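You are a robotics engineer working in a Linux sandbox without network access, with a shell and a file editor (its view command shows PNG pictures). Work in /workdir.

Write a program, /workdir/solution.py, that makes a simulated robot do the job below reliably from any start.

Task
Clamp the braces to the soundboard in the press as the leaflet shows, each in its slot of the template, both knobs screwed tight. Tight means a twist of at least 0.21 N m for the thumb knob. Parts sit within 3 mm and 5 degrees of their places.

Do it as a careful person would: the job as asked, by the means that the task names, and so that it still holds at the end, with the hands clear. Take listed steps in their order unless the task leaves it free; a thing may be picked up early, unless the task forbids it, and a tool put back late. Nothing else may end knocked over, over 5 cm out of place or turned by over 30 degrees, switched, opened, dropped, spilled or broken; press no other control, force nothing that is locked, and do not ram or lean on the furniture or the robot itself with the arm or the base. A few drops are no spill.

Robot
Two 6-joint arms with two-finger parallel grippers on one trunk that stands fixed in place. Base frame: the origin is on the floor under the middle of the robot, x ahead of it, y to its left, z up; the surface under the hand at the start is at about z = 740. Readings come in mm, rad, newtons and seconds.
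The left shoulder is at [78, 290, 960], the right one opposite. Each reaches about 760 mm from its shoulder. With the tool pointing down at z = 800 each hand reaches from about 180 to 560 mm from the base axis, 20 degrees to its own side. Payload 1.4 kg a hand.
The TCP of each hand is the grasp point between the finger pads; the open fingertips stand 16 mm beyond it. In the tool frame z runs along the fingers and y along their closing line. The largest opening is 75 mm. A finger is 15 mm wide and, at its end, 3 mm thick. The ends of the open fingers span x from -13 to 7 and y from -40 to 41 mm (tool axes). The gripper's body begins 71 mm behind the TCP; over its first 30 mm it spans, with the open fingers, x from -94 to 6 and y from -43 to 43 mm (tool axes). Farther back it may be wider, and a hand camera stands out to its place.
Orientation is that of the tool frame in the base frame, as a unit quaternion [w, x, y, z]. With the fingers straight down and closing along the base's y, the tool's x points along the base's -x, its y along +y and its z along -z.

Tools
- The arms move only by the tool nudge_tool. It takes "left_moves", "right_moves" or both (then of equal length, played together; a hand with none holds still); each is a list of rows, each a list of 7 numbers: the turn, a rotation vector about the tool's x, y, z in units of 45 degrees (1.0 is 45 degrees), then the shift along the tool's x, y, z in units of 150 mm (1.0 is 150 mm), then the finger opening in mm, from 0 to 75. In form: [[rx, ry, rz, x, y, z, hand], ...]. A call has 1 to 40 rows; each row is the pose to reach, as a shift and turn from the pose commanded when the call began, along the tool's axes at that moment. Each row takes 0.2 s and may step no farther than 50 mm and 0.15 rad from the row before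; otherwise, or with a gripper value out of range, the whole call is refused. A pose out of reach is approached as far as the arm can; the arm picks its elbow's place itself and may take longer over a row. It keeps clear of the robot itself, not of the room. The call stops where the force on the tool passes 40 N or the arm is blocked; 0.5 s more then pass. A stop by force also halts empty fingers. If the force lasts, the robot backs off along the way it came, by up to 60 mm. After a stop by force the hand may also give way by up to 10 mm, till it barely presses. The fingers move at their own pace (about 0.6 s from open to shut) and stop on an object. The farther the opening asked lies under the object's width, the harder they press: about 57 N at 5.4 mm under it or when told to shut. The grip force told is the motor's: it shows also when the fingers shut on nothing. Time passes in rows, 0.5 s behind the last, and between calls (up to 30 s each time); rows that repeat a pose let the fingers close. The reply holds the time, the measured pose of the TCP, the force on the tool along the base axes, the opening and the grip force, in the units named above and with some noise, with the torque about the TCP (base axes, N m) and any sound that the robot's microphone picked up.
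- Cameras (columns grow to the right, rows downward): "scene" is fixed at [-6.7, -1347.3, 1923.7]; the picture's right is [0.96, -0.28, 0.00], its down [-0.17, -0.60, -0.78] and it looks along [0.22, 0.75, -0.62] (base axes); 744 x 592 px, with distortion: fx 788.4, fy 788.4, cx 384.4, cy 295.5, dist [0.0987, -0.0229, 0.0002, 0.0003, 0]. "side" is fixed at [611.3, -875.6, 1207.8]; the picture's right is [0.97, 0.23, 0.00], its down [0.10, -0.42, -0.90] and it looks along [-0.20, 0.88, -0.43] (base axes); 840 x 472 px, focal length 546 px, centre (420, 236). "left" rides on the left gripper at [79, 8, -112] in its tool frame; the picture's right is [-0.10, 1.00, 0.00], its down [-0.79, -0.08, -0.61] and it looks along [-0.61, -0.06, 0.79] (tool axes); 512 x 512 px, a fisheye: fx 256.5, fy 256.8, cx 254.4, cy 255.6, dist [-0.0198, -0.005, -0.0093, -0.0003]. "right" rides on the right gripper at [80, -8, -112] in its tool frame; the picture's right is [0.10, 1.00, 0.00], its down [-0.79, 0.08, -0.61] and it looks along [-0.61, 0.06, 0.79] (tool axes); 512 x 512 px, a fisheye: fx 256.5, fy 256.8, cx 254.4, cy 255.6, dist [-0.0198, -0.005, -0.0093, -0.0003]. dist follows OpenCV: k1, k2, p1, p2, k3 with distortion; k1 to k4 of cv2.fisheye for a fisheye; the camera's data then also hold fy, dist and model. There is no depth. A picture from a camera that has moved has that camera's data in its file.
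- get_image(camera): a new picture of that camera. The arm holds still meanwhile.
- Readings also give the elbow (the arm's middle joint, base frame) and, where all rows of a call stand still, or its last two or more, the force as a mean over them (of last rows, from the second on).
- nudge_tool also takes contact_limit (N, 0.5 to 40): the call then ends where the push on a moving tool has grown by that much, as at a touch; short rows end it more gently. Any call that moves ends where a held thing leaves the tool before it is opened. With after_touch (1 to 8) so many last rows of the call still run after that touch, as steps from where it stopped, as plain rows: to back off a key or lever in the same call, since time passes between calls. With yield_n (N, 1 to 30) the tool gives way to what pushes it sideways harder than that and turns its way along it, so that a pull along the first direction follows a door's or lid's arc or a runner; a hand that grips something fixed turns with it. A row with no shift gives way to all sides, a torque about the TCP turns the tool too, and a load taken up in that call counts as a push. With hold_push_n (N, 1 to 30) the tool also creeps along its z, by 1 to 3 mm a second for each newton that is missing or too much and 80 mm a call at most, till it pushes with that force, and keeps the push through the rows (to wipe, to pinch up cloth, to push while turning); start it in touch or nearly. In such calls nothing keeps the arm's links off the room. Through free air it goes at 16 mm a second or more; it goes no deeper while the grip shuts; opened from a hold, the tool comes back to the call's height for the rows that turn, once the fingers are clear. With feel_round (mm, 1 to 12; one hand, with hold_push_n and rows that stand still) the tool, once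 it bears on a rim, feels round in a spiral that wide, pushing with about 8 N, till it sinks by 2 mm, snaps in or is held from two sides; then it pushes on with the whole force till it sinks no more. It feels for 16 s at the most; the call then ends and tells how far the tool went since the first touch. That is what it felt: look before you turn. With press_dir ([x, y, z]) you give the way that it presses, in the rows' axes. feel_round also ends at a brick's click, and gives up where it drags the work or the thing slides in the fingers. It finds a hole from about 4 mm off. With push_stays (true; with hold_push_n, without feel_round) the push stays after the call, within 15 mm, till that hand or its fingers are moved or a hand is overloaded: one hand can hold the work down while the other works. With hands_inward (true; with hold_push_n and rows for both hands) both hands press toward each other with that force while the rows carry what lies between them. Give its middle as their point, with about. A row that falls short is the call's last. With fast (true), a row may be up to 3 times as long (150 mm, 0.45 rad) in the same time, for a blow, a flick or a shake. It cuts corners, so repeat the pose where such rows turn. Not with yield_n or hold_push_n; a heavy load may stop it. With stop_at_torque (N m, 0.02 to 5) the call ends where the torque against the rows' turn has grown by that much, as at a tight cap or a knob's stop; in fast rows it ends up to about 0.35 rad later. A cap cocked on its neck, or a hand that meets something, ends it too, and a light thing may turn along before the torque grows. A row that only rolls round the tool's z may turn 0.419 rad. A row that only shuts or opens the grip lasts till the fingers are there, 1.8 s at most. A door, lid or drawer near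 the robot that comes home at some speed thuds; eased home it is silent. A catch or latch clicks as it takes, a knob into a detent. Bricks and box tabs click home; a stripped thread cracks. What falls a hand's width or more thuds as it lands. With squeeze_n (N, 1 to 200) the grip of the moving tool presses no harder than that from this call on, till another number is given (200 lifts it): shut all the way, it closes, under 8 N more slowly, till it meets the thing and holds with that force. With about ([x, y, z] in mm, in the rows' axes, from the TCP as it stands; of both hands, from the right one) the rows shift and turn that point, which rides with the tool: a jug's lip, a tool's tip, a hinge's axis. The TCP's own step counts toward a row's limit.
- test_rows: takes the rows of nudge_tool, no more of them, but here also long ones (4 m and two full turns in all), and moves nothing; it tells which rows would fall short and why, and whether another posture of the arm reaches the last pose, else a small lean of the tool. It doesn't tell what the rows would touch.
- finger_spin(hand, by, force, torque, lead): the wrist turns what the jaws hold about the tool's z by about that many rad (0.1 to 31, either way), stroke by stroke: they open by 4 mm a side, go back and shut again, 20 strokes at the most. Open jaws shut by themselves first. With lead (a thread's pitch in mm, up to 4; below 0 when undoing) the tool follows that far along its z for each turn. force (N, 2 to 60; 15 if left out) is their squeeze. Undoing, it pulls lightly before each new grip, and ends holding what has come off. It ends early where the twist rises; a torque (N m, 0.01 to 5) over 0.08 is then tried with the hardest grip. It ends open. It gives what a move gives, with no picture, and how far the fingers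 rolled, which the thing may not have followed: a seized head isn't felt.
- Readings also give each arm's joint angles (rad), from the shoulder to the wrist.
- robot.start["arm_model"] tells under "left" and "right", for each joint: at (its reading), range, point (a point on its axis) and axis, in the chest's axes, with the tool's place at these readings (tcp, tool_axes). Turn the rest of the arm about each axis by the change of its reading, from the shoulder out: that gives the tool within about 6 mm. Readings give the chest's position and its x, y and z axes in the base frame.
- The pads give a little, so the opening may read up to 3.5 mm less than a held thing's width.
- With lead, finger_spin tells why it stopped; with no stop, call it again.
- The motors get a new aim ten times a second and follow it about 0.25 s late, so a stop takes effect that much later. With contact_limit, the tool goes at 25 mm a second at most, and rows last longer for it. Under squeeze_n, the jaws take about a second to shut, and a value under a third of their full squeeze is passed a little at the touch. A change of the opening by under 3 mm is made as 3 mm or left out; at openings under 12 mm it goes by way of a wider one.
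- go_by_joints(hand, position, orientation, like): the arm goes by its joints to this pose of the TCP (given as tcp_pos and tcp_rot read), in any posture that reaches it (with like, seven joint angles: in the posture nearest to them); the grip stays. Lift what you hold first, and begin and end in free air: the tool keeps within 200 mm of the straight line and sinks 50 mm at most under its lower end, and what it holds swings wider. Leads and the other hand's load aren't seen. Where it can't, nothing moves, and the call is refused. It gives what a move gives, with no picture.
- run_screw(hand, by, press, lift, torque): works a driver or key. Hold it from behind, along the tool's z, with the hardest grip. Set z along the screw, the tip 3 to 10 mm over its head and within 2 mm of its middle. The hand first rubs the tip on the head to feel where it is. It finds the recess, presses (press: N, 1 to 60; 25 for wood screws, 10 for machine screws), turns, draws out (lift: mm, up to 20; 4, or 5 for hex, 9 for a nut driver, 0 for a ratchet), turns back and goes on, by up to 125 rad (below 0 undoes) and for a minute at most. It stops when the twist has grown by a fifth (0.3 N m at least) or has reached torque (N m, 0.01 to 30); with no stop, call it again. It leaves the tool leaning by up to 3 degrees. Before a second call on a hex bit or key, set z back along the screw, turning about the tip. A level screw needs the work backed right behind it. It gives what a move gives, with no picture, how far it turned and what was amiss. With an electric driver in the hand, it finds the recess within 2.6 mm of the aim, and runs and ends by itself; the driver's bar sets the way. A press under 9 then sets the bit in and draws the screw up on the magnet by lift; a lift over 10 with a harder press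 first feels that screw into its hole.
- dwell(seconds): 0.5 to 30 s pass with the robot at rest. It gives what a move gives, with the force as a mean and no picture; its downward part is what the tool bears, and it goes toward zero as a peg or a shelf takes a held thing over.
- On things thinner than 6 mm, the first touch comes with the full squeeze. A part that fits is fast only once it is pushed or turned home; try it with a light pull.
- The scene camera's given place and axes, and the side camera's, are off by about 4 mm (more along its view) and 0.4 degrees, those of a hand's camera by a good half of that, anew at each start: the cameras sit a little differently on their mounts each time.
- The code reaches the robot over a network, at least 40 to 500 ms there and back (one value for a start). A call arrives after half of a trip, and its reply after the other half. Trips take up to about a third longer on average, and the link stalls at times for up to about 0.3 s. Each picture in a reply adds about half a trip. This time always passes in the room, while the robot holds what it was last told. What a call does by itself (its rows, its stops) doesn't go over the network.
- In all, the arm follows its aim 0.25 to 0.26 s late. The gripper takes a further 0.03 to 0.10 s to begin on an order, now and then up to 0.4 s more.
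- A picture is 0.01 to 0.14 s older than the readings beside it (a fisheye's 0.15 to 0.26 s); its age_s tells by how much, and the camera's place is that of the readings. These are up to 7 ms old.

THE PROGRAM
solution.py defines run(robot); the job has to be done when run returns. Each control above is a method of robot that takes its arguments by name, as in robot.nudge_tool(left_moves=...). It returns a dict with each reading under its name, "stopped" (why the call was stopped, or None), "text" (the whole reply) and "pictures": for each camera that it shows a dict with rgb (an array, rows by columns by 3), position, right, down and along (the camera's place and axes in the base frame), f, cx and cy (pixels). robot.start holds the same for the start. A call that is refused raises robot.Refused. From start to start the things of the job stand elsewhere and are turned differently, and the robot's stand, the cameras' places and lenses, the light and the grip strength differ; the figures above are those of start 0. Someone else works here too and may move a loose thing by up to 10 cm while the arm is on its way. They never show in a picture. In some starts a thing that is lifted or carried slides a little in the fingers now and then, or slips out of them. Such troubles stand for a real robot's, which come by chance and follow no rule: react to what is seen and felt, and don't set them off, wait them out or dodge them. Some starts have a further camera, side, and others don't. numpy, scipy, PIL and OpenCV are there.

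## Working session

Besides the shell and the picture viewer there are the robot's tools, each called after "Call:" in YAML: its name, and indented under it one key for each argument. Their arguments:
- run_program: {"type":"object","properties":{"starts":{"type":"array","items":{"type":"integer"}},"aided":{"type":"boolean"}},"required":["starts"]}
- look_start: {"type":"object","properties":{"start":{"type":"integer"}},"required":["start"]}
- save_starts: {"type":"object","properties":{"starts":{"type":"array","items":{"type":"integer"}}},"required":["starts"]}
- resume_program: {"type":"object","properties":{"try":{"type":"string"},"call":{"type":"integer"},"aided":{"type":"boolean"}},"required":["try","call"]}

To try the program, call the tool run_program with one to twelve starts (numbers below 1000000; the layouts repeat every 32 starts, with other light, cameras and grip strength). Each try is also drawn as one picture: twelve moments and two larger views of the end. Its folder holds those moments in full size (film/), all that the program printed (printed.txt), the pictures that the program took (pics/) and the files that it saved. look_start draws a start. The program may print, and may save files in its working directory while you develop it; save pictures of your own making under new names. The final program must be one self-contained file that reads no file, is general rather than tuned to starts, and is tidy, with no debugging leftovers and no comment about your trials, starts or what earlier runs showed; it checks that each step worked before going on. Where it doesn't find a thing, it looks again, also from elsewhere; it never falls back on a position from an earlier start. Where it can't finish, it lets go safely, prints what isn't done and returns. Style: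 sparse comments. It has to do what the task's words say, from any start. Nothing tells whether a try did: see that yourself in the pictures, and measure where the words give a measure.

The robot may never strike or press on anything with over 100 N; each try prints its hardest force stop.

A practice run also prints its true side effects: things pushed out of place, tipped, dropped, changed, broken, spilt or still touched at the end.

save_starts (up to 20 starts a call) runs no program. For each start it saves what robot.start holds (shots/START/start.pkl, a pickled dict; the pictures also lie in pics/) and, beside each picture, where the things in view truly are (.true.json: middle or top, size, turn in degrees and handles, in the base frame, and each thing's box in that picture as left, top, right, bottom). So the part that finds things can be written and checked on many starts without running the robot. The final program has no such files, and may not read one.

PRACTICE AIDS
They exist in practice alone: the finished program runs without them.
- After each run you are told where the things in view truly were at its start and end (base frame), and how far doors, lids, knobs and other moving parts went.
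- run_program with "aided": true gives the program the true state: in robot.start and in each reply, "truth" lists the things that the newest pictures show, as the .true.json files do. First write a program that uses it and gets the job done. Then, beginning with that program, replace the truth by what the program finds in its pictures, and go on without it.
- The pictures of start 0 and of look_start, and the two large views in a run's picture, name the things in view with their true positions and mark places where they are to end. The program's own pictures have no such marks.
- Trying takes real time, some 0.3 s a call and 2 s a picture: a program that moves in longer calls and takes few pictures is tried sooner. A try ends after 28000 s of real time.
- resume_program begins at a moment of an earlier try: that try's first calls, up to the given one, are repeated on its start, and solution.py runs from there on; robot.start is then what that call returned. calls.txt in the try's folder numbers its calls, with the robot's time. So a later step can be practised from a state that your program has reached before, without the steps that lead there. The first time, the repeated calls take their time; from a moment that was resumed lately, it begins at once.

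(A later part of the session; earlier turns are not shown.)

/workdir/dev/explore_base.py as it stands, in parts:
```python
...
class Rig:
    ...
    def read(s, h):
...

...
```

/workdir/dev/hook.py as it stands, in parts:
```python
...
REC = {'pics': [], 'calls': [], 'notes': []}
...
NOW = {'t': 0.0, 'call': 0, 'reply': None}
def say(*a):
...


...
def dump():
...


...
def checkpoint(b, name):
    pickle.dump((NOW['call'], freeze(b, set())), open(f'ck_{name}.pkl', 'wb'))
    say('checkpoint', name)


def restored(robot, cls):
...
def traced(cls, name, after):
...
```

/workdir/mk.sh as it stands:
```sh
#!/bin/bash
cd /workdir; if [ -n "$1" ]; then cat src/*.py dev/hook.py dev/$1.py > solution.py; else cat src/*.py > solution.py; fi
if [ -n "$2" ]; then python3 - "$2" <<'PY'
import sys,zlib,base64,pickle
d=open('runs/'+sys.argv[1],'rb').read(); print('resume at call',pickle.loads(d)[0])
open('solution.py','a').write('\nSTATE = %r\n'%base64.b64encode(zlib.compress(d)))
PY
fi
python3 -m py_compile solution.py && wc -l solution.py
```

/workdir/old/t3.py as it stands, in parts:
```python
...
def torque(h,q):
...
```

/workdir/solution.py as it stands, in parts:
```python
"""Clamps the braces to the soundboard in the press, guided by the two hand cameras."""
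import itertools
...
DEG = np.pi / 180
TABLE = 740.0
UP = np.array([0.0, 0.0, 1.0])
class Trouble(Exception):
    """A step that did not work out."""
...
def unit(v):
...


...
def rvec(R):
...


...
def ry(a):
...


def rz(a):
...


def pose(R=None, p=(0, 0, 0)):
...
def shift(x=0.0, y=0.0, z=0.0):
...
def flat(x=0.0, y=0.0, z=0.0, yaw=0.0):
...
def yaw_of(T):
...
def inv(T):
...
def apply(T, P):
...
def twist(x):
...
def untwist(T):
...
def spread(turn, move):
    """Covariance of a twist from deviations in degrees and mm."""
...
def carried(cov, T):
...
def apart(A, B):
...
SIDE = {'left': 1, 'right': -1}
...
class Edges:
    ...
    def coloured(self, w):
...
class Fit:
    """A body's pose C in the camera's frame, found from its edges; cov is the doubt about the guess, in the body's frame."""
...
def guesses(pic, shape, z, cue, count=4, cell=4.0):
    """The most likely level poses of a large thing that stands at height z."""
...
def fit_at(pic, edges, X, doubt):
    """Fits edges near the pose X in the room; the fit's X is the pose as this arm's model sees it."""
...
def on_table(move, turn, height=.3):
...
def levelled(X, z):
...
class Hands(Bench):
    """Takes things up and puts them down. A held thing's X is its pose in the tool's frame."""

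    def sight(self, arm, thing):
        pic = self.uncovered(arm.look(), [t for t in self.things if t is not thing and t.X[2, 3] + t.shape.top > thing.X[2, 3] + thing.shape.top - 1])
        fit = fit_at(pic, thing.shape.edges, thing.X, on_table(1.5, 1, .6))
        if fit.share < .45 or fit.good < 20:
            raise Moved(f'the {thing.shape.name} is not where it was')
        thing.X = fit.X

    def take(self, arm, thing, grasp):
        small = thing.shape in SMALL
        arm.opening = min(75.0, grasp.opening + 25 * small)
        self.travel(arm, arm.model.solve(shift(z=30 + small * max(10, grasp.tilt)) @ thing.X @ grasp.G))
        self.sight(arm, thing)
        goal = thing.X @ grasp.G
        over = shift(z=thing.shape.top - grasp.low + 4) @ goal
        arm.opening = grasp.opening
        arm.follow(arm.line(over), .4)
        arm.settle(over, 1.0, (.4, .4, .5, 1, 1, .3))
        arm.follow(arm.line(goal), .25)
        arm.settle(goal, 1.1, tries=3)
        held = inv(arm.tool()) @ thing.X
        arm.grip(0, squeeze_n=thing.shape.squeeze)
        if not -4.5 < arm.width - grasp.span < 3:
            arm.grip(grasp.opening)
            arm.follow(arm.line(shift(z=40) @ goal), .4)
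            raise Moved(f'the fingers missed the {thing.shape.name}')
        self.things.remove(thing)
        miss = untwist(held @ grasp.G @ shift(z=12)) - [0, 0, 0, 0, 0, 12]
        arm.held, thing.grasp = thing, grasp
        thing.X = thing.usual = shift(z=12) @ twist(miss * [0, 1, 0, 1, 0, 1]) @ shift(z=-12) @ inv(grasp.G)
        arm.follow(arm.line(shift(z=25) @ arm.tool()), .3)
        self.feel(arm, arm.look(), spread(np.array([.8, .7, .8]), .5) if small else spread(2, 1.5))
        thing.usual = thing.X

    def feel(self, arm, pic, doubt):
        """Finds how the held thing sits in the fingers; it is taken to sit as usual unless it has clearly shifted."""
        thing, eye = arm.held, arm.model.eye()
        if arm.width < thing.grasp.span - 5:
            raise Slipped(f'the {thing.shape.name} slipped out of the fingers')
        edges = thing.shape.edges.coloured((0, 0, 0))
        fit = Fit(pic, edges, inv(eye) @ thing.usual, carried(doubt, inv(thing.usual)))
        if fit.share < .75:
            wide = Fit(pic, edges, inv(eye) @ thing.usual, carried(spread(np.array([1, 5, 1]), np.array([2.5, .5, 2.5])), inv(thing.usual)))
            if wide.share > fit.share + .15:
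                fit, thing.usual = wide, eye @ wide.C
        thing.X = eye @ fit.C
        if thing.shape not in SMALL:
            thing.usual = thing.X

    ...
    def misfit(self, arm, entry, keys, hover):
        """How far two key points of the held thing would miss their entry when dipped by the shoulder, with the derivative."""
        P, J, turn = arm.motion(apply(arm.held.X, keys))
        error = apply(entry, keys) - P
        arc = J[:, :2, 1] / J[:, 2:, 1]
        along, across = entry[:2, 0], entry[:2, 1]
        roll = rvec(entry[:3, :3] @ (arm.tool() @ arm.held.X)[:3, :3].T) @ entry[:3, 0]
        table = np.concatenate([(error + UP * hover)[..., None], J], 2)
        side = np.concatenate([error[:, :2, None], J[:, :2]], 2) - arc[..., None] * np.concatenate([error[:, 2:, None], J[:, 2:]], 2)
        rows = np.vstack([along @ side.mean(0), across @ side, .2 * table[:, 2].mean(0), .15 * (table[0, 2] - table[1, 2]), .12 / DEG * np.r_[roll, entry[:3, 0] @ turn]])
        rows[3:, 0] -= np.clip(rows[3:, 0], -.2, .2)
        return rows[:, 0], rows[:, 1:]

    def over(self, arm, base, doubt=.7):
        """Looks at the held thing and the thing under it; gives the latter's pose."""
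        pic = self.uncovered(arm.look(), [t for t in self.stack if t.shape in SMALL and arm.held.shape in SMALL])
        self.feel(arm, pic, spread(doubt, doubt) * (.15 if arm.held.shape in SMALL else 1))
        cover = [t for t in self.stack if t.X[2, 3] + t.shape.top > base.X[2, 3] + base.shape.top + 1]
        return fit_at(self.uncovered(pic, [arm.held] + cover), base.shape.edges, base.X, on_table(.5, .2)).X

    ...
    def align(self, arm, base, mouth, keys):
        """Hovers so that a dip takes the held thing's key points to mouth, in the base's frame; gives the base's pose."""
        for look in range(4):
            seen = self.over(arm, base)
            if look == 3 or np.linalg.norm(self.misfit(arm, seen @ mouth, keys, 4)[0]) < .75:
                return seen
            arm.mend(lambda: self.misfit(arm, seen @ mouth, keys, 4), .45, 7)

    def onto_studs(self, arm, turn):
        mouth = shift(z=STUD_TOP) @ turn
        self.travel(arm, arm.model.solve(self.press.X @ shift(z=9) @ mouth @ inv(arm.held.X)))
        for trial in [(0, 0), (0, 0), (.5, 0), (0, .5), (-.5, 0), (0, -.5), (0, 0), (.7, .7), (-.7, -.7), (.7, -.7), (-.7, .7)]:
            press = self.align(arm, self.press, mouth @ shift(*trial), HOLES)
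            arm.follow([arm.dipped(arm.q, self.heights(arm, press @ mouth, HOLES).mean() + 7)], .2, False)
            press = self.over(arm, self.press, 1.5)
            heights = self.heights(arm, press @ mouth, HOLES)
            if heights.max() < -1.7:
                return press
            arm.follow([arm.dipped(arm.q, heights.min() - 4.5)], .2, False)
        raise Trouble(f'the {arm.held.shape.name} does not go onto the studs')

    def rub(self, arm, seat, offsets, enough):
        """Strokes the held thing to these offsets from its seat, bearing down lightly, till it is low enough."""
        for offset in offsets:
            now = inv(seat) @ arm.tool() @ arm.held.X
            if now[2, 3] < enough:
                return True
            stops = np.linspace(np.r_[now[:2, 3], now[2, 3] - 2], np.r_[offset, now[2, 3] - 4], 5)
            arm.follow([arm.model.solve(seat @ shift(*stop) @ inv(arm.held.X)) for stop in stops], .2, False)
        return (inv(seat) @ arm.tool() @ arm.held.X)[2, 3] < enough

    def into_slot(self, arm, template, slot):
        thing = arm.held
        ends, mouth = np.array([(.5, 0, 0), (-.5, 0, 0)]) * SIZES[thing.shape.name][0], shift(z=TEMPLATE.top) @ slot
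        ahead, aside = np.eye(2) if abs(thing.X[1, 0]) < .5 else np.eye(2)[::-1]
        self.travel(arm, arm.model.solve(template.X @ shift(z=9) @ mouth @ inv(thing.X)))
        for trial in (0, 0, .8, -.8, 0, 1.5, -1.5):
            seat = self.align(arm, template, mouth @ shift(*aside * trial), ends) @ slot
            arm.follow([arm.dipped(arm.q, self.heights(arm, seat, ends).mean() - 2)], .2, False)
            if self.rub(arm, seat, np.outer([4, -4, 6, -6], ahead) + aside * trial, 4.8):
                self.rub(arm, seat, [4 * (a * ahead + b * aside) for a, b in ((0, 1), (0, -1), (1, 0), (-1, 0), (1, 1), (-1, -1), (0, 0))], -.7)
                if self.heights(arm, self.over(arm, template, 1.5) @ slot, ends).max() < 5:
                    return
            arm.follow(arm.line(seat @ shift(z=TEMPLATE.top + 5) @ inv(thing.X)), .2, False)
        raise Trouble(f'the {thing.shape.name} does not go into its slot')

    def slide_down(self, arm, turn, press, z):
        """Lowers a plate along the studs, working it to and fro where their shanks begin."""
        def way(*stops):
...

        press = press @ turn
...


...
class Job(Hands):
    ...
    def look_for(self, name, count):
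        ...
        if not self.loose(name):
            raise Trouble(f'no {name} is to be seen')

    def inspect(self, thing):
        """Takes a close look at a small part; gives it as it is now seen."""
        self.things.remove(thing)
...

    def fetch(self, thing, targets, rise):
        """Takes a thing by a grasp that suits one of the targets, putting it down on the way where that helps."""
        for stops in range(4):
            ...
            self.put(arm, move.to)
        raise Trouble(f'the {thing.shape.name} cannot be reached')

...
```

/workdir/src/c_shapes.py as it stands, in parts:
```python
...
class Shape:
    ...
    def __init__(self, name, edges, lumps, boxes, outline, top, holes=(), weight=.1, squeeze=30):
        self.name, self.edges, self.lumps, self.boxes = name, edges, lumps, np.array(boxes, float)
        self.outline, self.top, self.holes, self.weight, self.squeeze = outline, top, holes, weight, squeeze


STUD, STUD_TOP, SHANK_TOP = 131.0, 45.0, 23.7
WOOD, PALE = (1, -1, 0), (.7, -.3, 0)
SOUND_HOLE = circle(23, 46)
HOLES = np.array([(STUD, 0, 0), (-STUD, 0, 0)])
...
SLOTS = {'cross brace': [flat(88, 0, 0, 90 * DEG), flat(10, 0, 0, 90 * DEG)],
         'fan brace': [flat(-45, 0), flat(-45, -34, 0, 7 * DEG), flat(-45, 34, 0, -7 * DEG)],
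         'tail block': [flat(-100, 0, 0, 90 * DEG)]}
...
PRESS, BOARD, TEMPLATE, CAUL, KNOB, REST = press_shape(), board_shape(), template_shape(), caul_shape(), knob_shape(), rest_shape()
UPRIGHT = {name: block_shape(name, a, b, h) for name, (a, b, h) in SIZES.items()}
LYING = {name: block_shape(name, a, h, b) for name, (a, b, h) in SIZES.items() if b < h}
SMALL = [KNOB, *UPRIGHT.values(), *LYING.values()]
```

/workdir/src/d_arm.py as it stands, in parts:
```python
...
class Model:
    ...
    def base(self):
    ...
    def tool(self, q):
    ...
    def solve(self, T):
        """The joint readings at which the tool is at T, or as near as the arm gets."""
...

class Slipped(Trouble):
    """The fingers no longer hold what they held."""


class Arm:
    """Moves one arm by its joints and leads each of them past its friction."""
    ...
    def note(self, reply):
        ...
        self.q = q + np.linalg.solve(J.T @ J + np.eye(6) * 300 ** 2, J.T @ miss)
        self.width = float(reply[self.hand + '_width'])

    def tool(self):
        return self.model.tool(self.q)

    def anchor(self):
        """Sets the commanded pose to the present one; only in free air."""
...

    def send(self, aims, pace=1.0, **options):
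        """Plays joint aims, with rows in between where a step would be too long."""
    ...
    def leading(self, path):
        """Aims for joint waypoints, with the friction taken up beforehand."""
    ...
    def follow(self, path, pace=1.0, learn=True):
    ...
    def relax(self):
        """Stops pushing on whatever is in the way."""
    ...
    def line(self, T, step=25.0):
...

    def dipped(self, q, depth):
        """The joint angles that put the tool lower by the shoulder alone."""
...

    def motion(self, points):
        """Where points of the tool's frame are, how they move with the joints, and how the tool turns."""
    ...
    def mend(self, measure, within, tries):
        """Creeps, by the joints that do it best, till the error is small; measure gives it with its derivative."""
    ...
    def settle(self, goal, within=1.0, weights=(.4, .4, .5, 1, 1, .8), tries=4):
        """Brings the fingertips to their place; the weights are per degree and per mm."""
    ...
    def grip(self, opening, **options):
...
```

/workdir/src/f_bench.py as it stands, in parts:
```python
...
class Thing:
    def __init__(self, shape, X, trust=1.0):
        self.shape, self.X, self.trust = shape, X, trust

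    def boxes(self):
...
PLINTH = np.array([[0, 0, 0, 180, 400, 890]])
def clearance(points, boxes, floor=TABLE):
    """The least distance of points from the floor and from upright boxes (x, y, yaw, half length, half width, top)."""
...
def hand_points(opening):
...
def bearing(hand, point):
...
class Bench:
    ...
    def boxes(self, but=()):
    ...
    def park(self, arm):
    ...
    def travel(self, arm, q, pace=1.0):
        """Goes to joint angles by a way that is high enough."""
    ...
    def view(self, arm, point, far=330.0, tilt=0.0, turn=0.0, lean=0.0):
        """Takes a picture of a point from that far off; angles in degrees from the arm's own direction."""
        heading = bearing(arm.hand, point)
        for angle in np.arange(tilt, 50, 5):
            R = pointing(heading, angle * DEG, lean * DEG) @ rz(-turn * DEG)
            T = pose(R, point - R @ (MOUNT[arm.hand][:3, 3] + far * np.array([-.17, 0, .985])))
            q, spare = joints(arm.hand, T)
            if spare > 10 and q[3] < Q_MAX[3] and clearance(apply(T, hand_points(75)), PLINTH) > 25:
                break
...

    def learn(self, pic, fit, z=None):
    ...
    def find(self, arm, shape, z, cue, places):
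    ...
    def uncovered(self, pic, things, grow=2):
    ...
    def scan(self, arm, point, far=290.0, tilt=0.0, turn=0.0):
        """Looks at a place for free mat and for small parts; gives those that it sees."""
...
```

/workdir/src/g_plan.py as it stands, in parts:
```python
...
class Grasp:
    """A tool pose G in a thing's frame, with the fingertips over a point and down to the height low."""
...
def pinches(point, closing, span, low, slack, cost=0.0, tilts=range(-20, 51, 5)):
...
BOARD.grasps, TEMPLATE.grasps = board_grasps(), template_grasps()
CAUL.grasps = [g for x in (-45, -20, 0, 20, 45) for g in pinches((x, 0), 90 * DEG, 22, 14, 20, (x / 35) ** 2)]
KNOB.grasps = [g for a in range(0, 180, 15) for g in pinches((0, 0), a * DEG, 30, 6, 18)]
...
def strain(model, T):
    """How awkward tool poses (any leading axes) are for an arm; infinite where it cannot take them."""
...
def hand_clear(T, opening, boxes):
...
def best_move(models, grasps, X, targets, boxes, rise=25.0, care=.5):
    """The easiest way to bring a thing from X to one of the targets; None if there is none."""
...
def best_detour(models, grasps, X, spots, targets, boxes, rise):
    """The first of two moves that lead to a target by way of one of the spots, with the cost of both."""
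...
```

```bash
cd /workdir && cp -r src /workdir/dev/src_before_knobs && python3 - <<'EOF'
import re
def sub(f,a,b,n=1):
    s=open(f).read(); assert s.count(a)>=1,(f,a); open(f,'w').write(s.replace(a,b,n))
sub('src/c_shapes.py',"[flat(-45, 0), flat(-45, -34, 0, 7 * DEG), flat(-45, 34, 0, -7 * DEG)]","[flat(-45, -34, 0, 7 * DEG), flat(-45, 0), flat(-45, 34, 0, -7 * DEG)]")
sub('src/c_shapes.py',"STUD, STUD_TOP, SHANK_TOP = 131.0, 45.0, 23.7","STUD, STUD_TOP, THREAD_TOP, SHANK_TOP, CAUL_TOP = 131.0, 45.0, 35.5, 23.7, 28.0")
sub('src/d_arm.py','''class Slipped(Trouble):
    """The fingers no longer hold what they held."""


''','')
sub('src/d_arm.py',"""        self.width = float(reply[self.hand + '_width'])
""","""        self.width = float(reply[self.hand + '_width'])
        self.force, self.torque = np.array(reply[self.hand + '_force']), np.array(reply[self.hand + '_ft_torque'])
""")
sub('src/d_arm.py',"""    def anchor(self):""","""    def holds(self):
        return bool(self.held) and self.width > self.held.grasp.span - 5

    def twist_about(self, point):
        \"\"\"The torque on the tool about the vertical through a point.\"\"\"
        return self.torque[2] + np.cross(self.tool()[:3, 3] - point, self.force)[2] / 1000

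    def anchor(self):""")
sub('src/d_arm.py',"""    def dipped(self, q, depth):""","""    def rise(self, height, pace=.25):
        self.follow(self.line(shift(z=height) @ self.tool()), pace)

    def dipped(self, q, depth):""")
sub('src/g_plan.py',"for x in (-45, -20, 0, 20, 45) for g in pinches((x, 0), 90 * DEG, 22, 14, 20, (x / 35) ** 2)]","for x in (-70, -45, -20, 0, 20, 45, 70) for g in pinches((x, 0), 90 * DEG, 22, 14, 20, (x / 35) ** 2)]")
open('src/g_plan.py','a').write('''

def best_sweep(models, seat, boxes):
    """The hand, the grasp and the two end headings of the handiest stroke that turns a knob on this seat."""
    options = []
    for model, tilt in itertools.product(models, range(10, 51, 5)):
        grasp = Grasp((0, 0), 4.5, 0, tilt, 30, 14)
        headings = bearing(model.hand, seat) + np.arange(-90, 91, 10) * DEG
        T = np.array([flat(*seat, heading) @ grasp.G for heading in headings])
        costs = np.maximum(strain(model, T), strain(model, shift(z=20) @ T))
        costs[[not (np.isfinite(c) and hand_clear(shift(z=-2) @ t, grasp.opening, boxes)) for c, t in zip(costs, T)]] = np.inf
        for a, b in itertools.combinations(range(len(headings)), 2):
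            options.append((costs[a:b + 1].max() / 2 + 30 / (b - a) + (tilt / 38) ** 2, model.hand, grasp, headings[b], headings[a]))
    cost, *sweep = min(options, key=lambda o: o[0])
    if not np.isfinite(cost):
        raise Trouble('the knob cannot be reached')
    return sweep
''')
EOF
cat > src/h_hands.py <<'EOF'


# Taking and putting

class Hands(Bench):
    """Takes things up and puts them down. A held thing's X is its pose in the tool's frame."""

    def sight(self, arm, thing):
        higher = [t for t in self.things if t is not thing and t.X[2, 3] + t.shape.top > thing.X[2, 3] + thing.shape.top - 1]
        fit = fit_at(self.uncovered(arm.look(), higher), thing.shape.edges, thing.X, on_table(1.5, 1, .6))
        if fit.share < .45 or fit.good < 20:
            raise Trouble(f'the {thing.shape.name} is not where it was')
        thing.X = fit.X

    def take(self, arm, thing, grasp, lift=25):
        small = thing.shape in SMALL
        arm.opening = min(75.0, grasp.opening + 25 * small)
        self.travel(arm, arm.model.solve(shift(z=30 + small * max(10, grasp.tilt)) @ thing.X @ grasp.G))
        self.sight(arm, thing)
        goal = thing.X @ grasp.G
        over = shift(z=thing.shape.top - grasp.low + 4) @ goal
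        arm.opening = grasp.opening
        arm.follow(arm.line(over), .4)
        arm.settle(over, 1.0, (.4, .4, .5, 1, 1, .3))
        arm.follow(arm.line(goal), .25)
        arm.settle(goal, 1.1, tries=3)
        held = inv(arm.tool()) @ thing.X
        arm.grip(0, squeeze_n=thing.shape.squeeze)
        if not -4.5 < arm.width - grasp.span < 3:
            arm.grip(grasp.opening)
            raise Trouble(f'the fingers missed the {thing.shape.name}')
        self.things.remove(thing)
        miss = untwist(held @ grasp.G @ shift(z=12)) - [0, 0, 0, 0, 0, 12]
        arm.held, thing.grasp = thing, grasp
        thing.X = thing.usual = shift(z=12) @ twist(miss * [0, 1, 0, 1, 0, 1]) @ shift(z=-12) @ inv(grasp.G)
        if lift:
            arm.rise(lift, .3)
        self.feel(arm, arm.look(), spread(np.array([.8, .7, .8]), .5) if small else spread(2, 1.5))
        thing.usual = thing.X

    def feel(self, arm, pic, doubt):
        """Finds how the held thing sits in the fingers; it is taken to sit as usual unless it has clearly shifted."""
        thing, eye = arm.held, arm.model.eye()
        if not arm.holds():
            raise Trouble(f'the {thing.shape.name} slipped out of the fingers')
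        edges = thing.shape.edges.coloured((0, 0, 0))
        fit = Fit(pic, edges, inv(eye) @ thing.usual, carried(doubt, inv(thing.usual)))
        if fit.share < .75:
            wide = Fit(pic, edges, inv(eye) @ thing.usual, carried(spread(np.array([1, 5, 1]), np.array([2.5, .5, 2.5])), inv(thing.usual)))
            if wide.share > fit.share + .15:
                fit, thing.usual = wide, eye @ wide.C
        thing.X = eye @ fit.C
        if thing.shape not in SMALL:
            thing.usual = thing.X

    def put(self, arm, X):
        goal = X @ inv(arm.held.X)
        self.travel(arm, arm.model.solve(shift(z=14) @ goal))
        arm.settle(shift(z=7) @ goal, 1.2)
        arm.follow(arm.line(shift(z=-1) @ goal), .2, False)
        self.let_go(arm, X, 10)

    def let_go(self, arm, X, slack):
        arm.relax()
        thing, arm.held = arm.held, None
        thing.X = X
        self.things.append(thing)
        arm.grip(min(thing.grasp.opening, thing.grasp.span + slack))
        arm.rise(25)

    def misfit(self, arm, entry, keys, hover):
        """How far two key points of the held thing would miss their entry when dipped by the shoulder, with the derivative."""
        P, J, turn = arm.motion(apply(arm.held.X, keys))
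        error = apply(entry, keys) - P
        arc = J[:, :2, 1] / J[:, 2:, 1]
        along, across = entry[:2, 0], entry[:2, 1]
        roll = rvec(entry[:3, :3] @ (arm.tool() @ arm.held.X)[:3, :3].T) @ entry[:3, 0]
        table = np.concatenate([(error + UP * hover)[..., None], J], 2)
        side = np.concatenate([error[:, :2, None], J[:, :2]], 2) - arc[..., None] * np.concatenate([error[:, 2:, None], J[:, 2:]], 2)
        rows = np.vstack([along @ side.mean(0), across @ side, .2 * table[:, 2].mean(0), .15 * (table[0, 2] - table[1, 2]), .12 / DEG * np.r_[roll, entry[:3, 0] @ turn]])
        rows[3:, 0] -= np.clip(rows[3:, 0], -.2, .2)
        return rows[:, 0], rows[:, 1:]

    def base_in(self, pic, base, cover=()):
        """The pose of the press, or of a plate on it, as this picture has it."""
        higher = [t for t in self.stack if t.X[2, 3] + t.shape.top > base.X[2, 3] + base.shape.top + 1]
        fit = fit_at(self.uncovered(pic, [*cover, *higher]), base.shape.edges, base.X, on_table(.5, .2))
        if fit.share < .4:
            raise Trouble(f'the {base.shape.name} is not where it was')
        return fit.X

    def over(self, arm, base, doubt=.7):
        """Looks at the held thing and the thing under it; gives the latter's pose."""
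        small = arm.held.shape in SMALL
        pic = self.uncovered(arm.look(), [t for t in self.stack if small and t.shape in SMALL])
        self.feel(arm, pic, spread(doubt, doubt) * (.15 if small else 1))
        return self.base_in(pic, base, [arm.held])

    def heights(self, arm, level, keys):
        return apply(inv(level) @ arm.tool() @ arm.held.X, keys)[:, 2]

    def align(self, arm, base, mouth, keys):
        """Hovers so that a dip takes the held thing's key points to mouth, in the base's frame; gives the base's pose."""
        for look in range(4):
            seen = self.over(arm, base)
            if look == 3 or np.linalg.norm(self.misfit(arm, seen @ mouth, keys, 4)[0]) < .75:
                return seen
            arm.mend(lambda: self.misfit(arm, seen @ mouth, keys, 4), .45, 7)

    def onto_studs(self, arm, turn):
        mouth = shift(z=STUD_TOP) @ turn
        self.travel(arm, arm.model.solve(self.press.X @ shift(z=9) @ mouth @ inv(arm.held.X)))
        for trial in [(0, 0), (0, 0), (.5, 0), (0, .5), (-.5, 0), (0, -.5), (0, 0), (.7, .7), (-.7, -.7), (.7, -.7), (-.7, .7)]:
            press = self.align(arm, self.press, mouth @ shift(*trial), HOLES)
            arm.follow([arm.dipped(arm.q, self.heights(arm, press @ mouth, HOLES).mean() + 7)], .2, False)
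            press = self.over(arm, self.press, 1.5)
            heights = self.heights(arm, press @ mouth, HOLES)
            if heights.max() < -1.7:
                return press
            arm.follow([arm.dipped(arm.q, heights.min() - 4.5)], .2, False)
        raise Trouble(f'the {arm.held.shape.name} does not go onto the studs')

    def slide_down(self, arm, turn, press, z):
        """Lowers a plate along the studs, working it to and fro where their shanks begin."""
        def way(*stops):
            return [arm.model.solve(press @ shift(*stop) @ inv(arm.held.X)) for stop in stops]

        press = press @ turn
        arm.follow(arm.line(press @ shift(z=SHANK_TOP - 4.5) @ inv(arm.held.X), 8), .2, False)
        for angle in (0, 0, .5, -.5, 0, 1, -1, 0, 1.5, 0):
            press = self.over(arm, self.press, 1.5) @ turn
            holes = apply(inv(press) @ arm.tool() @ arm.held.X, HOLES)
            caught = self.heights(arm, press, HOLES) > SHANK_TOP - 2.2
            if not caught.any():
                break
            swing = -6.5 * rz(angle)[:2, :2] @ unit((holes - HOLES)[caught, :2].mean(0) + 1e-3)
            arm.follow(way(*[(*(swing * s), SHANK_TOP - 2 - k / 3) for k, s in enumerate((0, .5, 1, 0, -.5, -1, 0, .5, 1, 0))]), .2, False)
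        if z < SHANK_TOP - 8:
            arm.follow(arm.line(press @ shift(z=z) @ inv(arm.held.X), 8), .2, False)

    def rub(self, arm, seat, offsets, enough):
        """Strokes the held thing to these offsets from its seat, bearing down lightly, till it is low enough."""
        for offset in offsets:
            now = inv(seat) @ arm.tool() @ arm.held.X
            if now[2, 3] < enough:
                return True
            stops = np.linspace(np.r_[now[:2, 3], now[2, 3] - 2], np.r_[offset, now[2, 3] - 4], 5)
            arm.follow([arm.model.solve(seat @ shift(*stop) @ inv(arm.held.X)) for stop in stops], .2, False)
        return (inv(seat) @ arm.tool() @ arm.held.X)[2, 3] < enough

    def insert(self, arm, base, place, depth):
        """Works the held small part down by depth to its place in the base's frame."""
        thing = arm.held
        mouth, aside = shift(z=depth) @ place, unit(thing.grasp.G[:2, 1])
        ahead = aside[::-1] * [1, -1]
        self.travel(arm, arm.model.solve(base.X @ shift(z=9) @ mouth @ inv(thing.X)))
        for trial in (0, 0, .8, -.8, 0, 1.5, -1.5):
            seat = self.align(arm, base, mouth @ shift(*aside * trial), thing.shape.ends) @ place
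            arm.follow([arm.dipped(arm.q, self.heights(arm, seat, thing.shape.ends).mean() - depth + 5)], .2, False)
            if self.rub(arm, seat, np.outer([4, -4, 6, -6], ahead) + aside * trial, 4.8):
                self.rub(arm, seat, [4 * (a * ahead + b * aside) for a, b in ((0, 1), (0, -1), (1, 0), (-1, 0), (1, 1), (-1, -1), (0, 0))], -.7)
                if self.heights(arm, self.over(arm, base, 1.5) @ place, thing.shape.ends).max() < 5:
                    return
            arm.follow(arm.line(seat @ shift(z=depth + 5) @ inv(thing.X)), .2, False)
        raise Trouble(f'the {thing.shape.name} does not go in')

    def proud(self, arm, thing, base, place, levels):
        """How far the ends of a thing that has been let go stand above its place; it may have stuck at one of the levels."""
        arm.grip(75)
        pic = arm.look()
        seat = self.base_in(pic, base, [thing]) @ place
        pic = self.uncovered(pic, [t for t in self.stack if t is not thing and t.shape in SMALL and thing.shape in SMALL])
        half, fits = thing.shape.ends[0, 0], []
        for a, b in itertools.product(levels, repeat=2):
            X = seat @ pose(ry((b - a) / 2 / half), (0, 0, (a + b) / 2))
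            fits.append(Fit(pic, thing.shape.edges.coloured((0, 0, 0)), inv(pic.T) @ X, spread(np.array([1, 1 / half / DEG, .3]), np.array([.4, .4, 1.2]))))
        fit = max(fits, key=lambda f: f.good * f.share)
        if fit.share < .45:
            raise Trouble(f'the {thing.shape.name} is not at its place')
        thing.X = pic.T @ fit.C
        return apply(inv(seat) @ thing.X, thing.shape.ends)[:, 2]

    def turn_knob(self, arm, seat, grasp, start, end, step, idle):
        """One stroke of the hand about a stud; gives the highest twist. idle collects the twists of a knob that runs freely."""
        def arc(a, b):
            return [arm.model.solve(flat(*seat, h) @ grasp.G) for h in np.linspace(a, b, 2 + int(abs(b - a) / (16 * DEG)))[1:]]

        heading, most = start, 0.0
        while heading > end + 1e-3 and most < TIGHT:
            goal = max(end, heading - (step if most < .1 else 4 * DEG))
            aims = arm.leading(arc(heading, goal))[0]
            arm.send(aims[:1] + aims[1::2] + aims[-1:] * 3, .7)
            heading, reading = goal, arm.twist_about(seat)
            most = max(most, reading - np.median(idle))
            if most < .1:
                idle.append(reading)
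        arm.relax()
        arm.grip(grasp.opening)
        if most < TIGHT:
            aims = arm.leading(arc(heading, start))[0]
            arm.send(aims[:1] + aims[1::2] + aims[-1:])
        return most
EOF
cat > src/i_job.py <<'EOF'


# The job

HALF_TURN = flat(yaw=np.pi)
CUES = {BOARD: wooden, TEMPLATE: orange, CAUL: wooden}


class Job(Hands):

    def __init__(self, robot):
        super().__init__(robot)
        self.plates, self.scanned, self.work, self.idle = {}, set(), None, {}

    def nearer(self, point):
        return self.arm('left' if point[1] > 0 else 'right')

    def survey(self):
        x, y = self.press.X[:2, 3]
        for hand, shape in (('right', TEMPLATE), ('left', BOARD)):
            if shape not in self.plates:
                places = [(x + ahead, y + SIDE[hand] * aside) for aside in (280, 420) for ahead in (-70, -200, 50)]
                pic, fit = self.find(self.arm(hand), shape, TABLE + 24, CUES[shape], places)
                self.learn(pic, fit, TABLE + 24)
                self.plates[shape] = Thing(shape, levelled(fit.X, TABLE + 24))
                self.things += [self.plates[shape], Thing(REST, levelled(fit.X, TABLE))]
        pic, fit = self.find(self.nearer((x, y)), CAUL, TABLE, wooden, [(x - 185, y), (x - 185, y + 80), (x - 185, y - 80)])
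        self.plates[CAUL] = Thing(CAUL, levelled(fit.X, TABLE))
        self.things.append(self.plates[CAUL])

    def look_for(self, name, count):
        """Scans new places till so many of these parts are known; while none is, it scans them all again from other sides."""
        side = 1 if name == KNOB.name else -1
        places = [(x, y * side) for y in (250, 500, 50, -250, -500) for x in (330, 500, 670)[::1 if y % 100 else -1]]
        for turn in (0, 45, -45):
            for place in places:
                if sum(t.trust > .58 for t in self.loose(name)) < count and place not in self.scanned:
                    self.scan(self.nearer(place), place, turn=turn)
                    self.scanned.add(place)
            if self.loose(name):
                return
            self.scanned, count = set(), 1
        raise Trouble(f'no {name} is to be seen')

    def inspect(self, thing):
        """Takes a close look at a small part; gives it as it is now seen."""
        self.work = thing
        self.things.remove(thing)
        for turn in (0, 40):
            near = [t for t in self.scan(self.nearer(thing.X[:3, 3]), thing.X[:3, 3], 200, 0, turn) if t.shape.name == thing.shape.name]
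            if near:
                return min(near, key=lambda t: apart(t.X, thing.X))
        raise Trouble(f'the {thing.shape.name} is not where it was')

    def choose(self, name, count, targets):
        """The loose part of this name that is handiest for the targets."""
        def cost(thing):
            move = best_move(self.models, thing.shape.grasps, thing.X, targets, self.boxes([thing]), 20, 1.0)
            return (move.cost if move else 20) + 5 * (thing.trust < .58) + 30 * (thing.shape in LYING.values())

        astray = [t for t in self.loose(name) if self.on_press(t)]
        if astray:
            return astray[0]
        self.look_for(name, count - sum(t.shape.name == name for t in self.stack))
        return self.inspect(min(self.loose(name), key=cost))

    def on_press(self, thing):
        return thing.X[2, 3] > TABLE + 15 and (np.abs((inv(self.press.X) @ thing.X)[:2, 3]) < (170, 100)).all()

    def fetch(self, thing, targets, rise):
        """Takes a thing by a grasp that suits one of the targets, putting it down on the way where that helps."""
        self.work = thing
        for stops in range(4):
            args = self.models, thing.shape.grasps, thing.X
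            move = direct = best_move(*args, targets, self.boxes([thing]), rise, 1.0)
            if not direct or direct.cost > 3 + 2 * stops:
                spots = [thing.X @ shift(-30)] if thing.shape is BOARD else self.spots(thing) if thing.shape in SMALL else []
                detour = spots and best_detour(*args, spots, targets, self.boxes([thing]), rise)
                if detour and (not direct or detour.cost + 1 + 2 * stops < direct.cost):
                    move = detour
            if not move:
                break
            arm = self.arm(move.hand)
            if not self.on_press(thing):
                thing.origin = thing.X
            self.take(arm, thing, move.grasp)
            if move is direct:
                return arm, move.to
            self.put(arm, move.to)
        raise Trouble(f'the {thing.shape.name} cannot be reached')

    def lay_plate(self, shape, z):
        thing, home = self.plates[shape], self.press.X @ shift(z=z)
        targets = [home] + [home @ HALF_TURN] * (shape is CAUL)
        X = min(targets, key=lambda T: abs(yaw_of(inv(T) @ thing.X)))
        off = apply(inv(X) @ thing.X, HOLES) - HOLES
        if np.abs(off[:, :2]).max() < 3 and off[:, 2].max() + z < STUD_TOP - 5:
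            move = best_move(self.models, shape.grasps, thing.X, [X], self.boxes([thing]), 10, 1.0)
            if not move:
                raise Trouble(f'the {shape.name} cannot be reached')
            arm = self.arm(move.hand)
            self.take(arm, thing, move.grasp, 0)
            press = self.over(arm, self.press)
        else:
            arm, X = self.fetch(thing, targets, STUD_TOP + 8 - z)
            press = self.onto_studs(arm, inv(home) @ X)
        turn = inv(home) @ X
        self.slide_down(arm, turn, press, z + thing.grasp.proud)
        self.let_go(arm, X, 9)
        if self.proud(arm, thing, self.press, shift(z=z) @ turn, (0, SHANK_TOP - z)).max() > 3.5:
            raise Trouble(f'the {shape.name} hangs on the studs')
        self.settled(thing, X)

    def settled(self, thing, X):
        thing.X, self.work = X, None
        self.stack.append(thing)

    def set_brace(self, name, slot):
        template = self.plates[TEMPLATE]
        targets = [template.X @ slot, template.X @ slot @ HALF_TURN]
        thing = self.choose(name, len(SLOTS[name]), targets)
        if thing.shape is not UPRIGHT[name]:
            raise Trouble(f'the {name} lies on its side')
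        arm, X = self.fetch(thing, targets, 20)
        place = inv(template.X) @ X
        self.insert(arm, template, place, TEMPLATE.top)
        self.let_go(arm, X, 8)
        if self.proud(arm, thing, template, place, (0, 4)).max() > 2.2:
            raise Trouble(f'the {name} is not down in its slot')
        self.settled(thing, X)

    def start_knob(self, x):
        targets = [self.press.X @ flat(x, 0, THREAD_TOP, yaw) for yaw in np.arange(0, 360, 15) * DEG]
        middle = (self.press.X[0, 3] - 190, 0)
        if middle not in self.scanned:
            self.scan(self.arm('left'), middle)
            self.scanned.add(middle)
        thing = self.choose(KNOB.name, 2, targets)
        arm, X = self.fetch(thing, targets, 20)
        place = inv(self.press.X) @ X
        self.insert(arm, self.press, place, STUD_TOP - THREAD_TOP)
        self.let_go(arm, X, 10)
        if self.proud(arm, thing, self.press, place, (0,)).mean() > 6:
            raise Trouble('the knob is not on its stud')
        self.settled(thing, X)

    def tighten(self, x):
        """Screws the knob on this stud down, stroke by stroke, till the twist tells that it is tight."""
        place = shift(x, 0, CAUL_TOP)
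        knob = min(self.stack, key=lambda t: apart(t.X, self.press.X @ place))
        seat = (self.press.X @ place)[:3, 3]
        hand, grasp, start, end = best_sweep(self.models, seat, self.boxes([knob, self.press]))
        arm = self.arm(hand)
        arm.opening = grasp.opening
        self.travel(arm, arm.model.solve(shift(z=30) @ flat(*seat, start) @ grasp.G))
        seat = (self.base_in(arm.look(), self.press) @ place)[:3, 3]
        ready = flat(*seat, start) @ grasp.G
        arm.follow(arm.line(ready), .3)
        turned, squeeze, idle = (0 if x not in self.idle else 4 * 2 * np.pi), 22, self.idle.setdefault(x, [.1])
        while True:
            arm.settle(ready, 1.5, tries=2)
            arm.grip(0, squeeze_n=squeeze)
            if not 25 < arm.width < 35:
                raise Trouble('the fingers missed the knob')
            most = self.turn_knob(arm, seat, grasp, start, end, 12 * DEG if turned + start - end > 4.5 * 2 * np.pi else start - end, idle)
            turned += start - end
            if most >= TIGHT:
                break
            if turned > 12 * 2 * np.pi:
                raise Trouble('the knob does not get tight')
            if most > .17:
                squeeze = min(squeeze + 6, 50)
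        arm.rise(30)
        if self.proud(arm, knob, self.press, place, (0,)).mean() > 3:
            raise Trouble('the knob is tight before it is down')

    def find_again(self, thing):
        """Looks for a thing around the place where it was last."""
        point = thing.X[:3, 3]
        if thing.shape in SMALL:
            if self.on_press(thing) and thing in self.things:
                return
            self.things = [t for t in self.things if t is not thing]
            self.scan(self.nearer(point), point)
            return
        if thing not in self.things:
            self.things.append(thing)
        loose = spread(np.array([3, 3, 2]), np.array([4, 4, 8]))
        for step in ((0, 0), (-70, 0), (0, 90), (0, -90), (70, 0)):
            pic = self.view(self.nearer(point), np.r_[point[:2] + step, TABLE + 24], 340, 10)
            starts = [thing.X] + [X for z in (TABLE, TABLE + 24) for X in guesses(pic, thing.shape, z, CUES[thing.shape], 3)]
            fits = [fit_at(pic, thing.shape.edges, X, loose) for X in starts]
            fit = max(fits, key=lambda f: f.good * f.share)
            if fit.share > .55 and fit.good > len(thing.shape.edges.P) / 8:
                thing.X = fit.X
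                return
        raise Trouble(f'the {thing.shape.name} is not to be seen')

    def free_hand(self):
        """Lifts the hand clear and puts down what it still holds."""
        arm = self.arms[self.busy]
        if arm.held and not arm.holds():
            arm.held.X, arm.held = arm.tool() @ arm.held.X, None
        if not arm.held:
            arm.grip(max(arm.opening, arm.width + 8))
        arm.rise(45)
        arm.anchor()
        if arm.held:
            self.put(arm, arm.held.origin)

    def recover(self):
        self.free_hand()
        if self.work:
            self.find_again(self.work)
            self.work = None

    def steps(self):
        yield 'finding the press', self.find_press, ()
        yield 'finding the plates', self.survey, ()
        yield 'the soundboard', self.lay_plate, (BOARD, 0)
        yield 'the template', self.lay_plate, (TEMPLATE, BOARD.top)
        for name, slots in SLOTS.items():
            for k, slot in enumerate(slots, 1):
                yield f'{name} {k}', self.set_brace, (name, slot)
        yield 'the caul', self.lay_plate, (CAUL, 18)
        for words, x in (('left', STUD), ('right', -STUD)):
            yield f'putting on the {words} knob', self.start_knob, (x,)
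        for words, x in (('tightening the left', STUD), ('tightening the right', -STUD), ('rechecking the left', STUD)):
            yield f'{words} knob', self.tighten, (x,)

    def attempt(self, step, args, refused):
        for trial in range(6):
            try:
                if trial:
                    self.recover()
                step(*args)
                return True
            except (Trouble, refused) as trouble:
                print('Trouble:', trouble)
        return False

    def withdraw(self):
        self.free_hand()
        self.park(self.arms[self.busy])


def run(robot):
    job = Job(robot)
    steps = list(job.steps())
    while steps and job.attempt(*steps[0][1:], robot.Refused):
        steps.pop(0)
    job.attempt(job.withdraw, (), robot.Refused)
    print('Not done: ' + ', '.join(words for words, _, _ in steps) if steps else 'The braces are clamped and both knobs are tight.')
EOF
python3 - <<'EOF'
def sub(f,a,b,n=1):
    s=open(f).read(); assert s.count(a)>=1,(f,a); open(f,'w').write(s.replace(a,b,n))
import os; os.chdir('/workdir')
sub('src/c_shapes.py',"""self.weight, self.squeeze = outline, top, holes, weight, squeeze
""","""self.weight, self.squeeze = outline, top, holes, weight, squeeze
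        self.ends = np.outer([1, -1], [np.clip(outline[:, 0].max(), 20, STUD) if name != 'caul' else STUD, 0, 0])
""")
sub('src/c_shapes.py',"WOOD, PALE =","TIGHT = .33  # N m beyond the wrist's friction, well over the .21 that is asked\nWOOD, PALE =")
sub('src/f_bench.py',"""        heading = bearing(arm.hand, point)
""","""        heading = bearing(arm.hand, point)
        x, y = self.press.X[:2, 3] if self.press else (485, 0)
        shunned = np.vstack([PLINTH, [x + 290, y, 0, 110, 340, TABLE + 265]])  # the leaflet stands behind the press
""")
sub('src/f_bench.py',"clearance(apply(T, hand_points(75)), PLINTH) > 25:","clearance(apply(T, hand_points(75)), shunned) > 25:")
sub('src/f_bench.py',"""        self.shape, self.X, self.trust = shape, X, trust
""","""        self.shape, self.X, self.origin, self.trust = shape, X, X, trust
""")
EOF
cat > dev/x7.py <<'EOF'


def truth_of(name):
    return [(np.round(t['centre']).astype(int).tolist(), round(t['yaw']), round(t['tilt'])) for t in NOW.get('truth') or [] if name in t['name'] and 'rest' not in t['name']]


traced(Hands, 'proud', lambda self, r, n, arm, thing, *a: say('proud', thing.shape.name, r, [round(f['share'], 2) for f in REC['pics'][-1]['fits']], [t for t in truth_of(thing.shape.name) if t[0][2] > 758]))
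traced(Hands, 'turn_knob', lambda self, r, n, arm, seat, grasp, start, end, step, idle: say('   stroke', arm.hand, grasp.tilt, round(start / DEG), round(end / DEG), f'most {r:.2f} idle {np.median(idle):.2f} calls {n}'))
traced(Job, 'find_again', lambda self, r, n, thing: say('again', thing.shape.name, untwist(thing.X), truth_of(thing.shape.name)))


def print(*a, **k):
    import builtins
    builtins.print(*a, **k)
    if not k:
        say('##', *a)


def run(robot):
    b, fresh = restored(robot, Job)
    for key, value in dict(scanned=set(), work=None, idle={}, done=0).items():
        b.__dict__.setdefault(key, value)
    for t in b.things:
        t.__dict__.setdefault('origin', t.X)
    b.done = globals().get('FIRST', b.done)
    steps = list(b.steps())[:globals().get('LAST', 99)]
    t0 = time.time()
    try:
        while b.done < len(steps) and b.attempt(*steps[b.done][1:], robot.Refused):
            b.done += 1
            say('done', steps[b.done - 1][0], f'real {time.time() - t0:.0f}')
            checkpoint(b, str(b.done))
        b.attempt(b.withdraw, (), robot.Refused)
        print('left:', [s[0] for s in steps[b.done:]][:1], f'real {time.time() - t0:.0f}')
    except Exception:
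        say(traceback.format_exc()[-900:])
        print('crash')
    finally:
        dump()
EOF
sed -i "s/    say('checkpoint', name)/    pass/" dev/hook.py
./mk.sh x7 017_start0/ck_knobs.pkl && echo "FIRST = 11" >> solution.py
```

```text
resume at call 415
1879 solution.py
```

Call:
resume_program:
  try: "017_start0"
  call: 415
  aided: true

```text
start 0: the program ran to its end; ended at 1694 s after 427 calls; force stops 0; side effects: none; picture: runs/021_start0/film.png
truly, at the start (base frame, mm): spruce soundboard middle [378.0, 399.0, 765.0], turned 180.0 degrees; orange template middle [404.0, -168.0, 767.0], turned 180.0 degrees; cross brace middle [244.0, -252.0, 748.0], turned 46.0 degrees; cross brace middle [316.0, -332.0, 752.0], turned 2.0 degrees; tail block middle [695.0, -229.0, 748.0], turned -65.0 degrees; fan brace middle [594.0, -402.0, 748.0], turned -176.0 degrees; fan brace middle [488.0, -389.0, 748.0], turned -176.0 degrees; fan brace middle [611.0, -182.0, 748.0], turned 98.0 degrees; clear caul middle [306.0, 104.0, 757.0], turned -91.0 degrees; thumb knob middle [599.0, 425.0, 748.0], turned -78.0 degrees; thumb knob middle [520.0, 573.0, 748.0], turned 87.0 degrees; press base middle [485.0, 90.0, 774.0], turned -90.0 degrees; brace holder middle [410.0, -309.0, 743.0], turned -88.0 degrees; soundboard rest middle [363.0, 399.0, 752.0], turned -90.0 degrees; template rest middle [389.0, -168.0, 752.0], turned -90.0 degrees
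truly, at the end (base frame, mm): spruce soundboard middle [484.0, 90.0, 765.0], turned -90.0 degrees; orange template middle [485.0, 90.0, 770.0], turned -90.0 degrees; cross brace middle [484.0, 178.0, 774.0], turned 180.0 degrees; cross brace middle [485.0, 99.0, 774.0], turned -180.0 degrees; tail block middle [486.0, -11.0, 774.0], turned 0.0 degrees; fan brace middle [451.0, 44.0, 774.0], turned -97.0 degrees; fan brace middle [485.0, 44.0, 774.0], turned -90.0 degrees; fan brace middle [519.0, 45.0, 774.0], turned 97.0 degrees; clear caul middle [484.0, 91.0, 799.0], turned -90.0 degrees; thumb knob middle [485.0, -41.0, 801.0], turned -148.0 degrees; thumb knob middle [484.0, 221.0, 801.0], turned 9.0 degrees; soundboard rest middle [363.0, 399.0, 752.0], turned -90.0 degrees; brace holder middle [410.0, -309.0, 743.0], turned -88.0 degrees; template rest middle [389.0, -168.0, 752.0], turned -90.0 degrees
Trouble: the left arm was stopped: stopped in row 20 (left hand): the held thing left the tool; the commanded pose is now the measured one
Trouble: the left arm was stopped: stopped in row 23 (left hand): the held thing left the tool; the commanded pose is now the measured one
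Trouble: the left arm was stopped: stopped in row 21 (left hand): the held thing left the tool; the commanded pose is now the measured one
Trouble: the left arm was stopped: stopped in row 24 (left hand): the held thing left the tool; the commanded pose is now the measured one
Trouble: the left arm was stopped: stopped in row 24 (left hand): the held thing left the tool; the commanded pose is now the measured one
Trouble: the left arm was stopped: stopped in row 24 (left hand): the held thing left the tool; the commanded pose is now the measured one
left: ['rechecking the left knob'] real 983
```

```bash
cd /workdir && cut -c1-210 runs/021_start0/log.txt | grep -v keys
```

```text
[750s c417 p0] scan [293.   0.] []
[756s c419 p1] scan [515. 580.] ['knob17@515,579 0.72']
[773s c430 p3] took knob left tilt 25 [0.   0.   9.93] span 30 width 29.7 calls 11
[779s c433 p4]    mend 1 [ 0.06 -0.1  -0.14 -0.21  0.    0.  ]
[780s c435 p5]    mend 1 [ 0.16  0.2   0.37 -0.17  0.    0.  ]
[786s c438 p6]    rub True [-0.6  0.1 -0. ]
[790s c439 p6]    rub True [-0.8 -0.8 -0.8]
[796s c445 p8] proud knob [-0.06  0.07] [0.74, 0.99] [([485, 221, 808], 36, 0)]
[796s c445 p8] done putting on the left knob real 43
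[799s c447 p9] scan [596. 431.] ['knob17@598,431 0.73']
[813s c456 p11] took knob left tilt 30 [ 0.    0.   10.23] span 30 width 29.7 calls 9
[827s c464 p12]    mend 6 [ 0.42 -0.31 -0.02 -0.16  0.    0.  ]
[831s c467 p13]    mend 2 [ 0.35 -0.15 -0.17 -0.08  0.    0.  ]
[836s c470 p14]    rub True [-1.8  0.3  3.6]
[844s c472 p14]    rub True [-2.3 -1.3 -0.2] [-1.9  2.2 -1.1]
[850s c478 p16] proud knob [-0.03  0.21] [0.89, 0.93] [([485, -41, 808], -127, 0), ([485, 221, 808], 36, 0)]
[850s c478 p16] done putting on the right knob real 86
[878s c488 p17]    stroke left 10 80 -100 most 0.00 idle 0.08 calls 6
[899s c496 p17]    stroke left 10 80 -100 most 0.00 idle 0.07 calls 6
[920s c504 p17]    stroke left 10 80 -100 most 0.00 idle 0.07 calls 6
[941s c512 p17]    stroke left 10 80 -100 most 0.00 idle 0.06 calls 6
[962s c520 p17]    stroke left 10 80 -100 most 0.02 idle 0.07 calls 6
[984s c528 p17]    stroke left 10 80 -100 most 0.00 idle 0.06 calls 6
[1004s c536 p17]    stroke left 10 80 -100 most 0.00 idle 0.06 calls 6
[1027s c545 p17]    stroke left 10 80 -100 most 0.00 idle 0.06 calls 6
[1049s c553 p17]    stroke left 10 80 -100 most 0.00 idle 0.06 calls 6
[1092s c574 p17]    stroke left 10 80 -100 most 0.04 idle 0.07 calls 19
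[1135s c595 p17]    stroke left 10 80 -100 most 0.03 idle 0.06 calls 19
[1177s c616 p17]    stroke left 10 80 -100 most 0.07 idle 0.07 calls 19
[1195s c627 p17]    stroke left 10 80 -100 most 0.38 idle 0.07 calls 9
[1199s c630 p18] proud knob [-0.18  0.85] [0.9, 0.73] [([485, -41, 808], -127, 0), ([485, 221, 801], 17, 0)]
[1199s c630 p18] done tightening the left knob real 492
[1234s c643 p19]    stroke right 10 122 -58 most 0.00 idle 0.08 calls 6
[1257s c652 p19]    stroke right 10 122 -58 most 0.02 idle 0.10 calls 6
[1280s c661 p19]    stroke right 10 122 -58 most 0.00 idle 0.08 calls 6
[1301s c669 p19]    stroke right 10 122 -58 most 0.01 idle 0.09 calls 6
[1324s c678 p19]    stroke right 10 122 -58 most 0.00 idle 0.08 calls 6
[1345s c686 p19]    stroke right 10 122 -58 most 0.02 idle 0.09 calls 6
[1368s c695 p19]    stroke right 10 122 -58 most 0.00 idle 0.10 calls 6
[1391s c704 p19]    stroke right 10 122 -58 most 0.00 idle 0.09 calls 6
[1414s c713 p19]    stroke right 10 122 -58 most 0.00 idle 0.09 calls 6
[1457s c734 p19]    stroke right 10 122 -58 most 0.04 idle 0.07 calls 19
[1502s c756 p19]    stroke right 10 122 -58 most 0.04 idle 0.07 calls 19
[1546s c777 p19]    stroke right 10 122 -58 most 0.03 idle 0.07 calls 19
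[1560s c786 p19]    stroke right 10 122 -58 most 0.34 idle 0.07 calls 6
[1564s c789 p20] proud knob [-0.35 -0.14] [0.99, 1.0] [([485, -41, 801], -148, 0), ([485, 221, 801], 17, 0)]
[1564s c789 p20] done tightening the right knob real 891
[1584s c796 p21] ## Trouble: the left arm was stopped: stopped in row 20 (left hand): the held thing left the tool; the commanded pose is now the measured one
[1604s c805 p22] ## Trouble: the left arm was stopped: stopped in row 23 (left hand): the held thing left the tool; the commanded pose is now the measured one
[1624s c813 p23] ## Trouble: the left arm was stopped: stopped in row 21 (left hand): the held thing left the tool; the commanded pose is now the measured one
[1644s c821 p24] ## Trouble: the left arm was stopped: stopped in row 24 (left hand): the held thing left the tool; the commanded pose is now the measured one
[1665s c830 p25] ## Trouble: the left arm was stopped: stopped in row 24 (left hand): the held thing left the tool; the commanded pose is now the measured one
[1685s c838 p26] ## Trouble: the left arm was stopped: stopped in row 24 (left hand): the held thing left the tool; the commanded pose is now the measured one
[1694s c842 p26] ## left: ['rechecking the left knob'] real 983
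```

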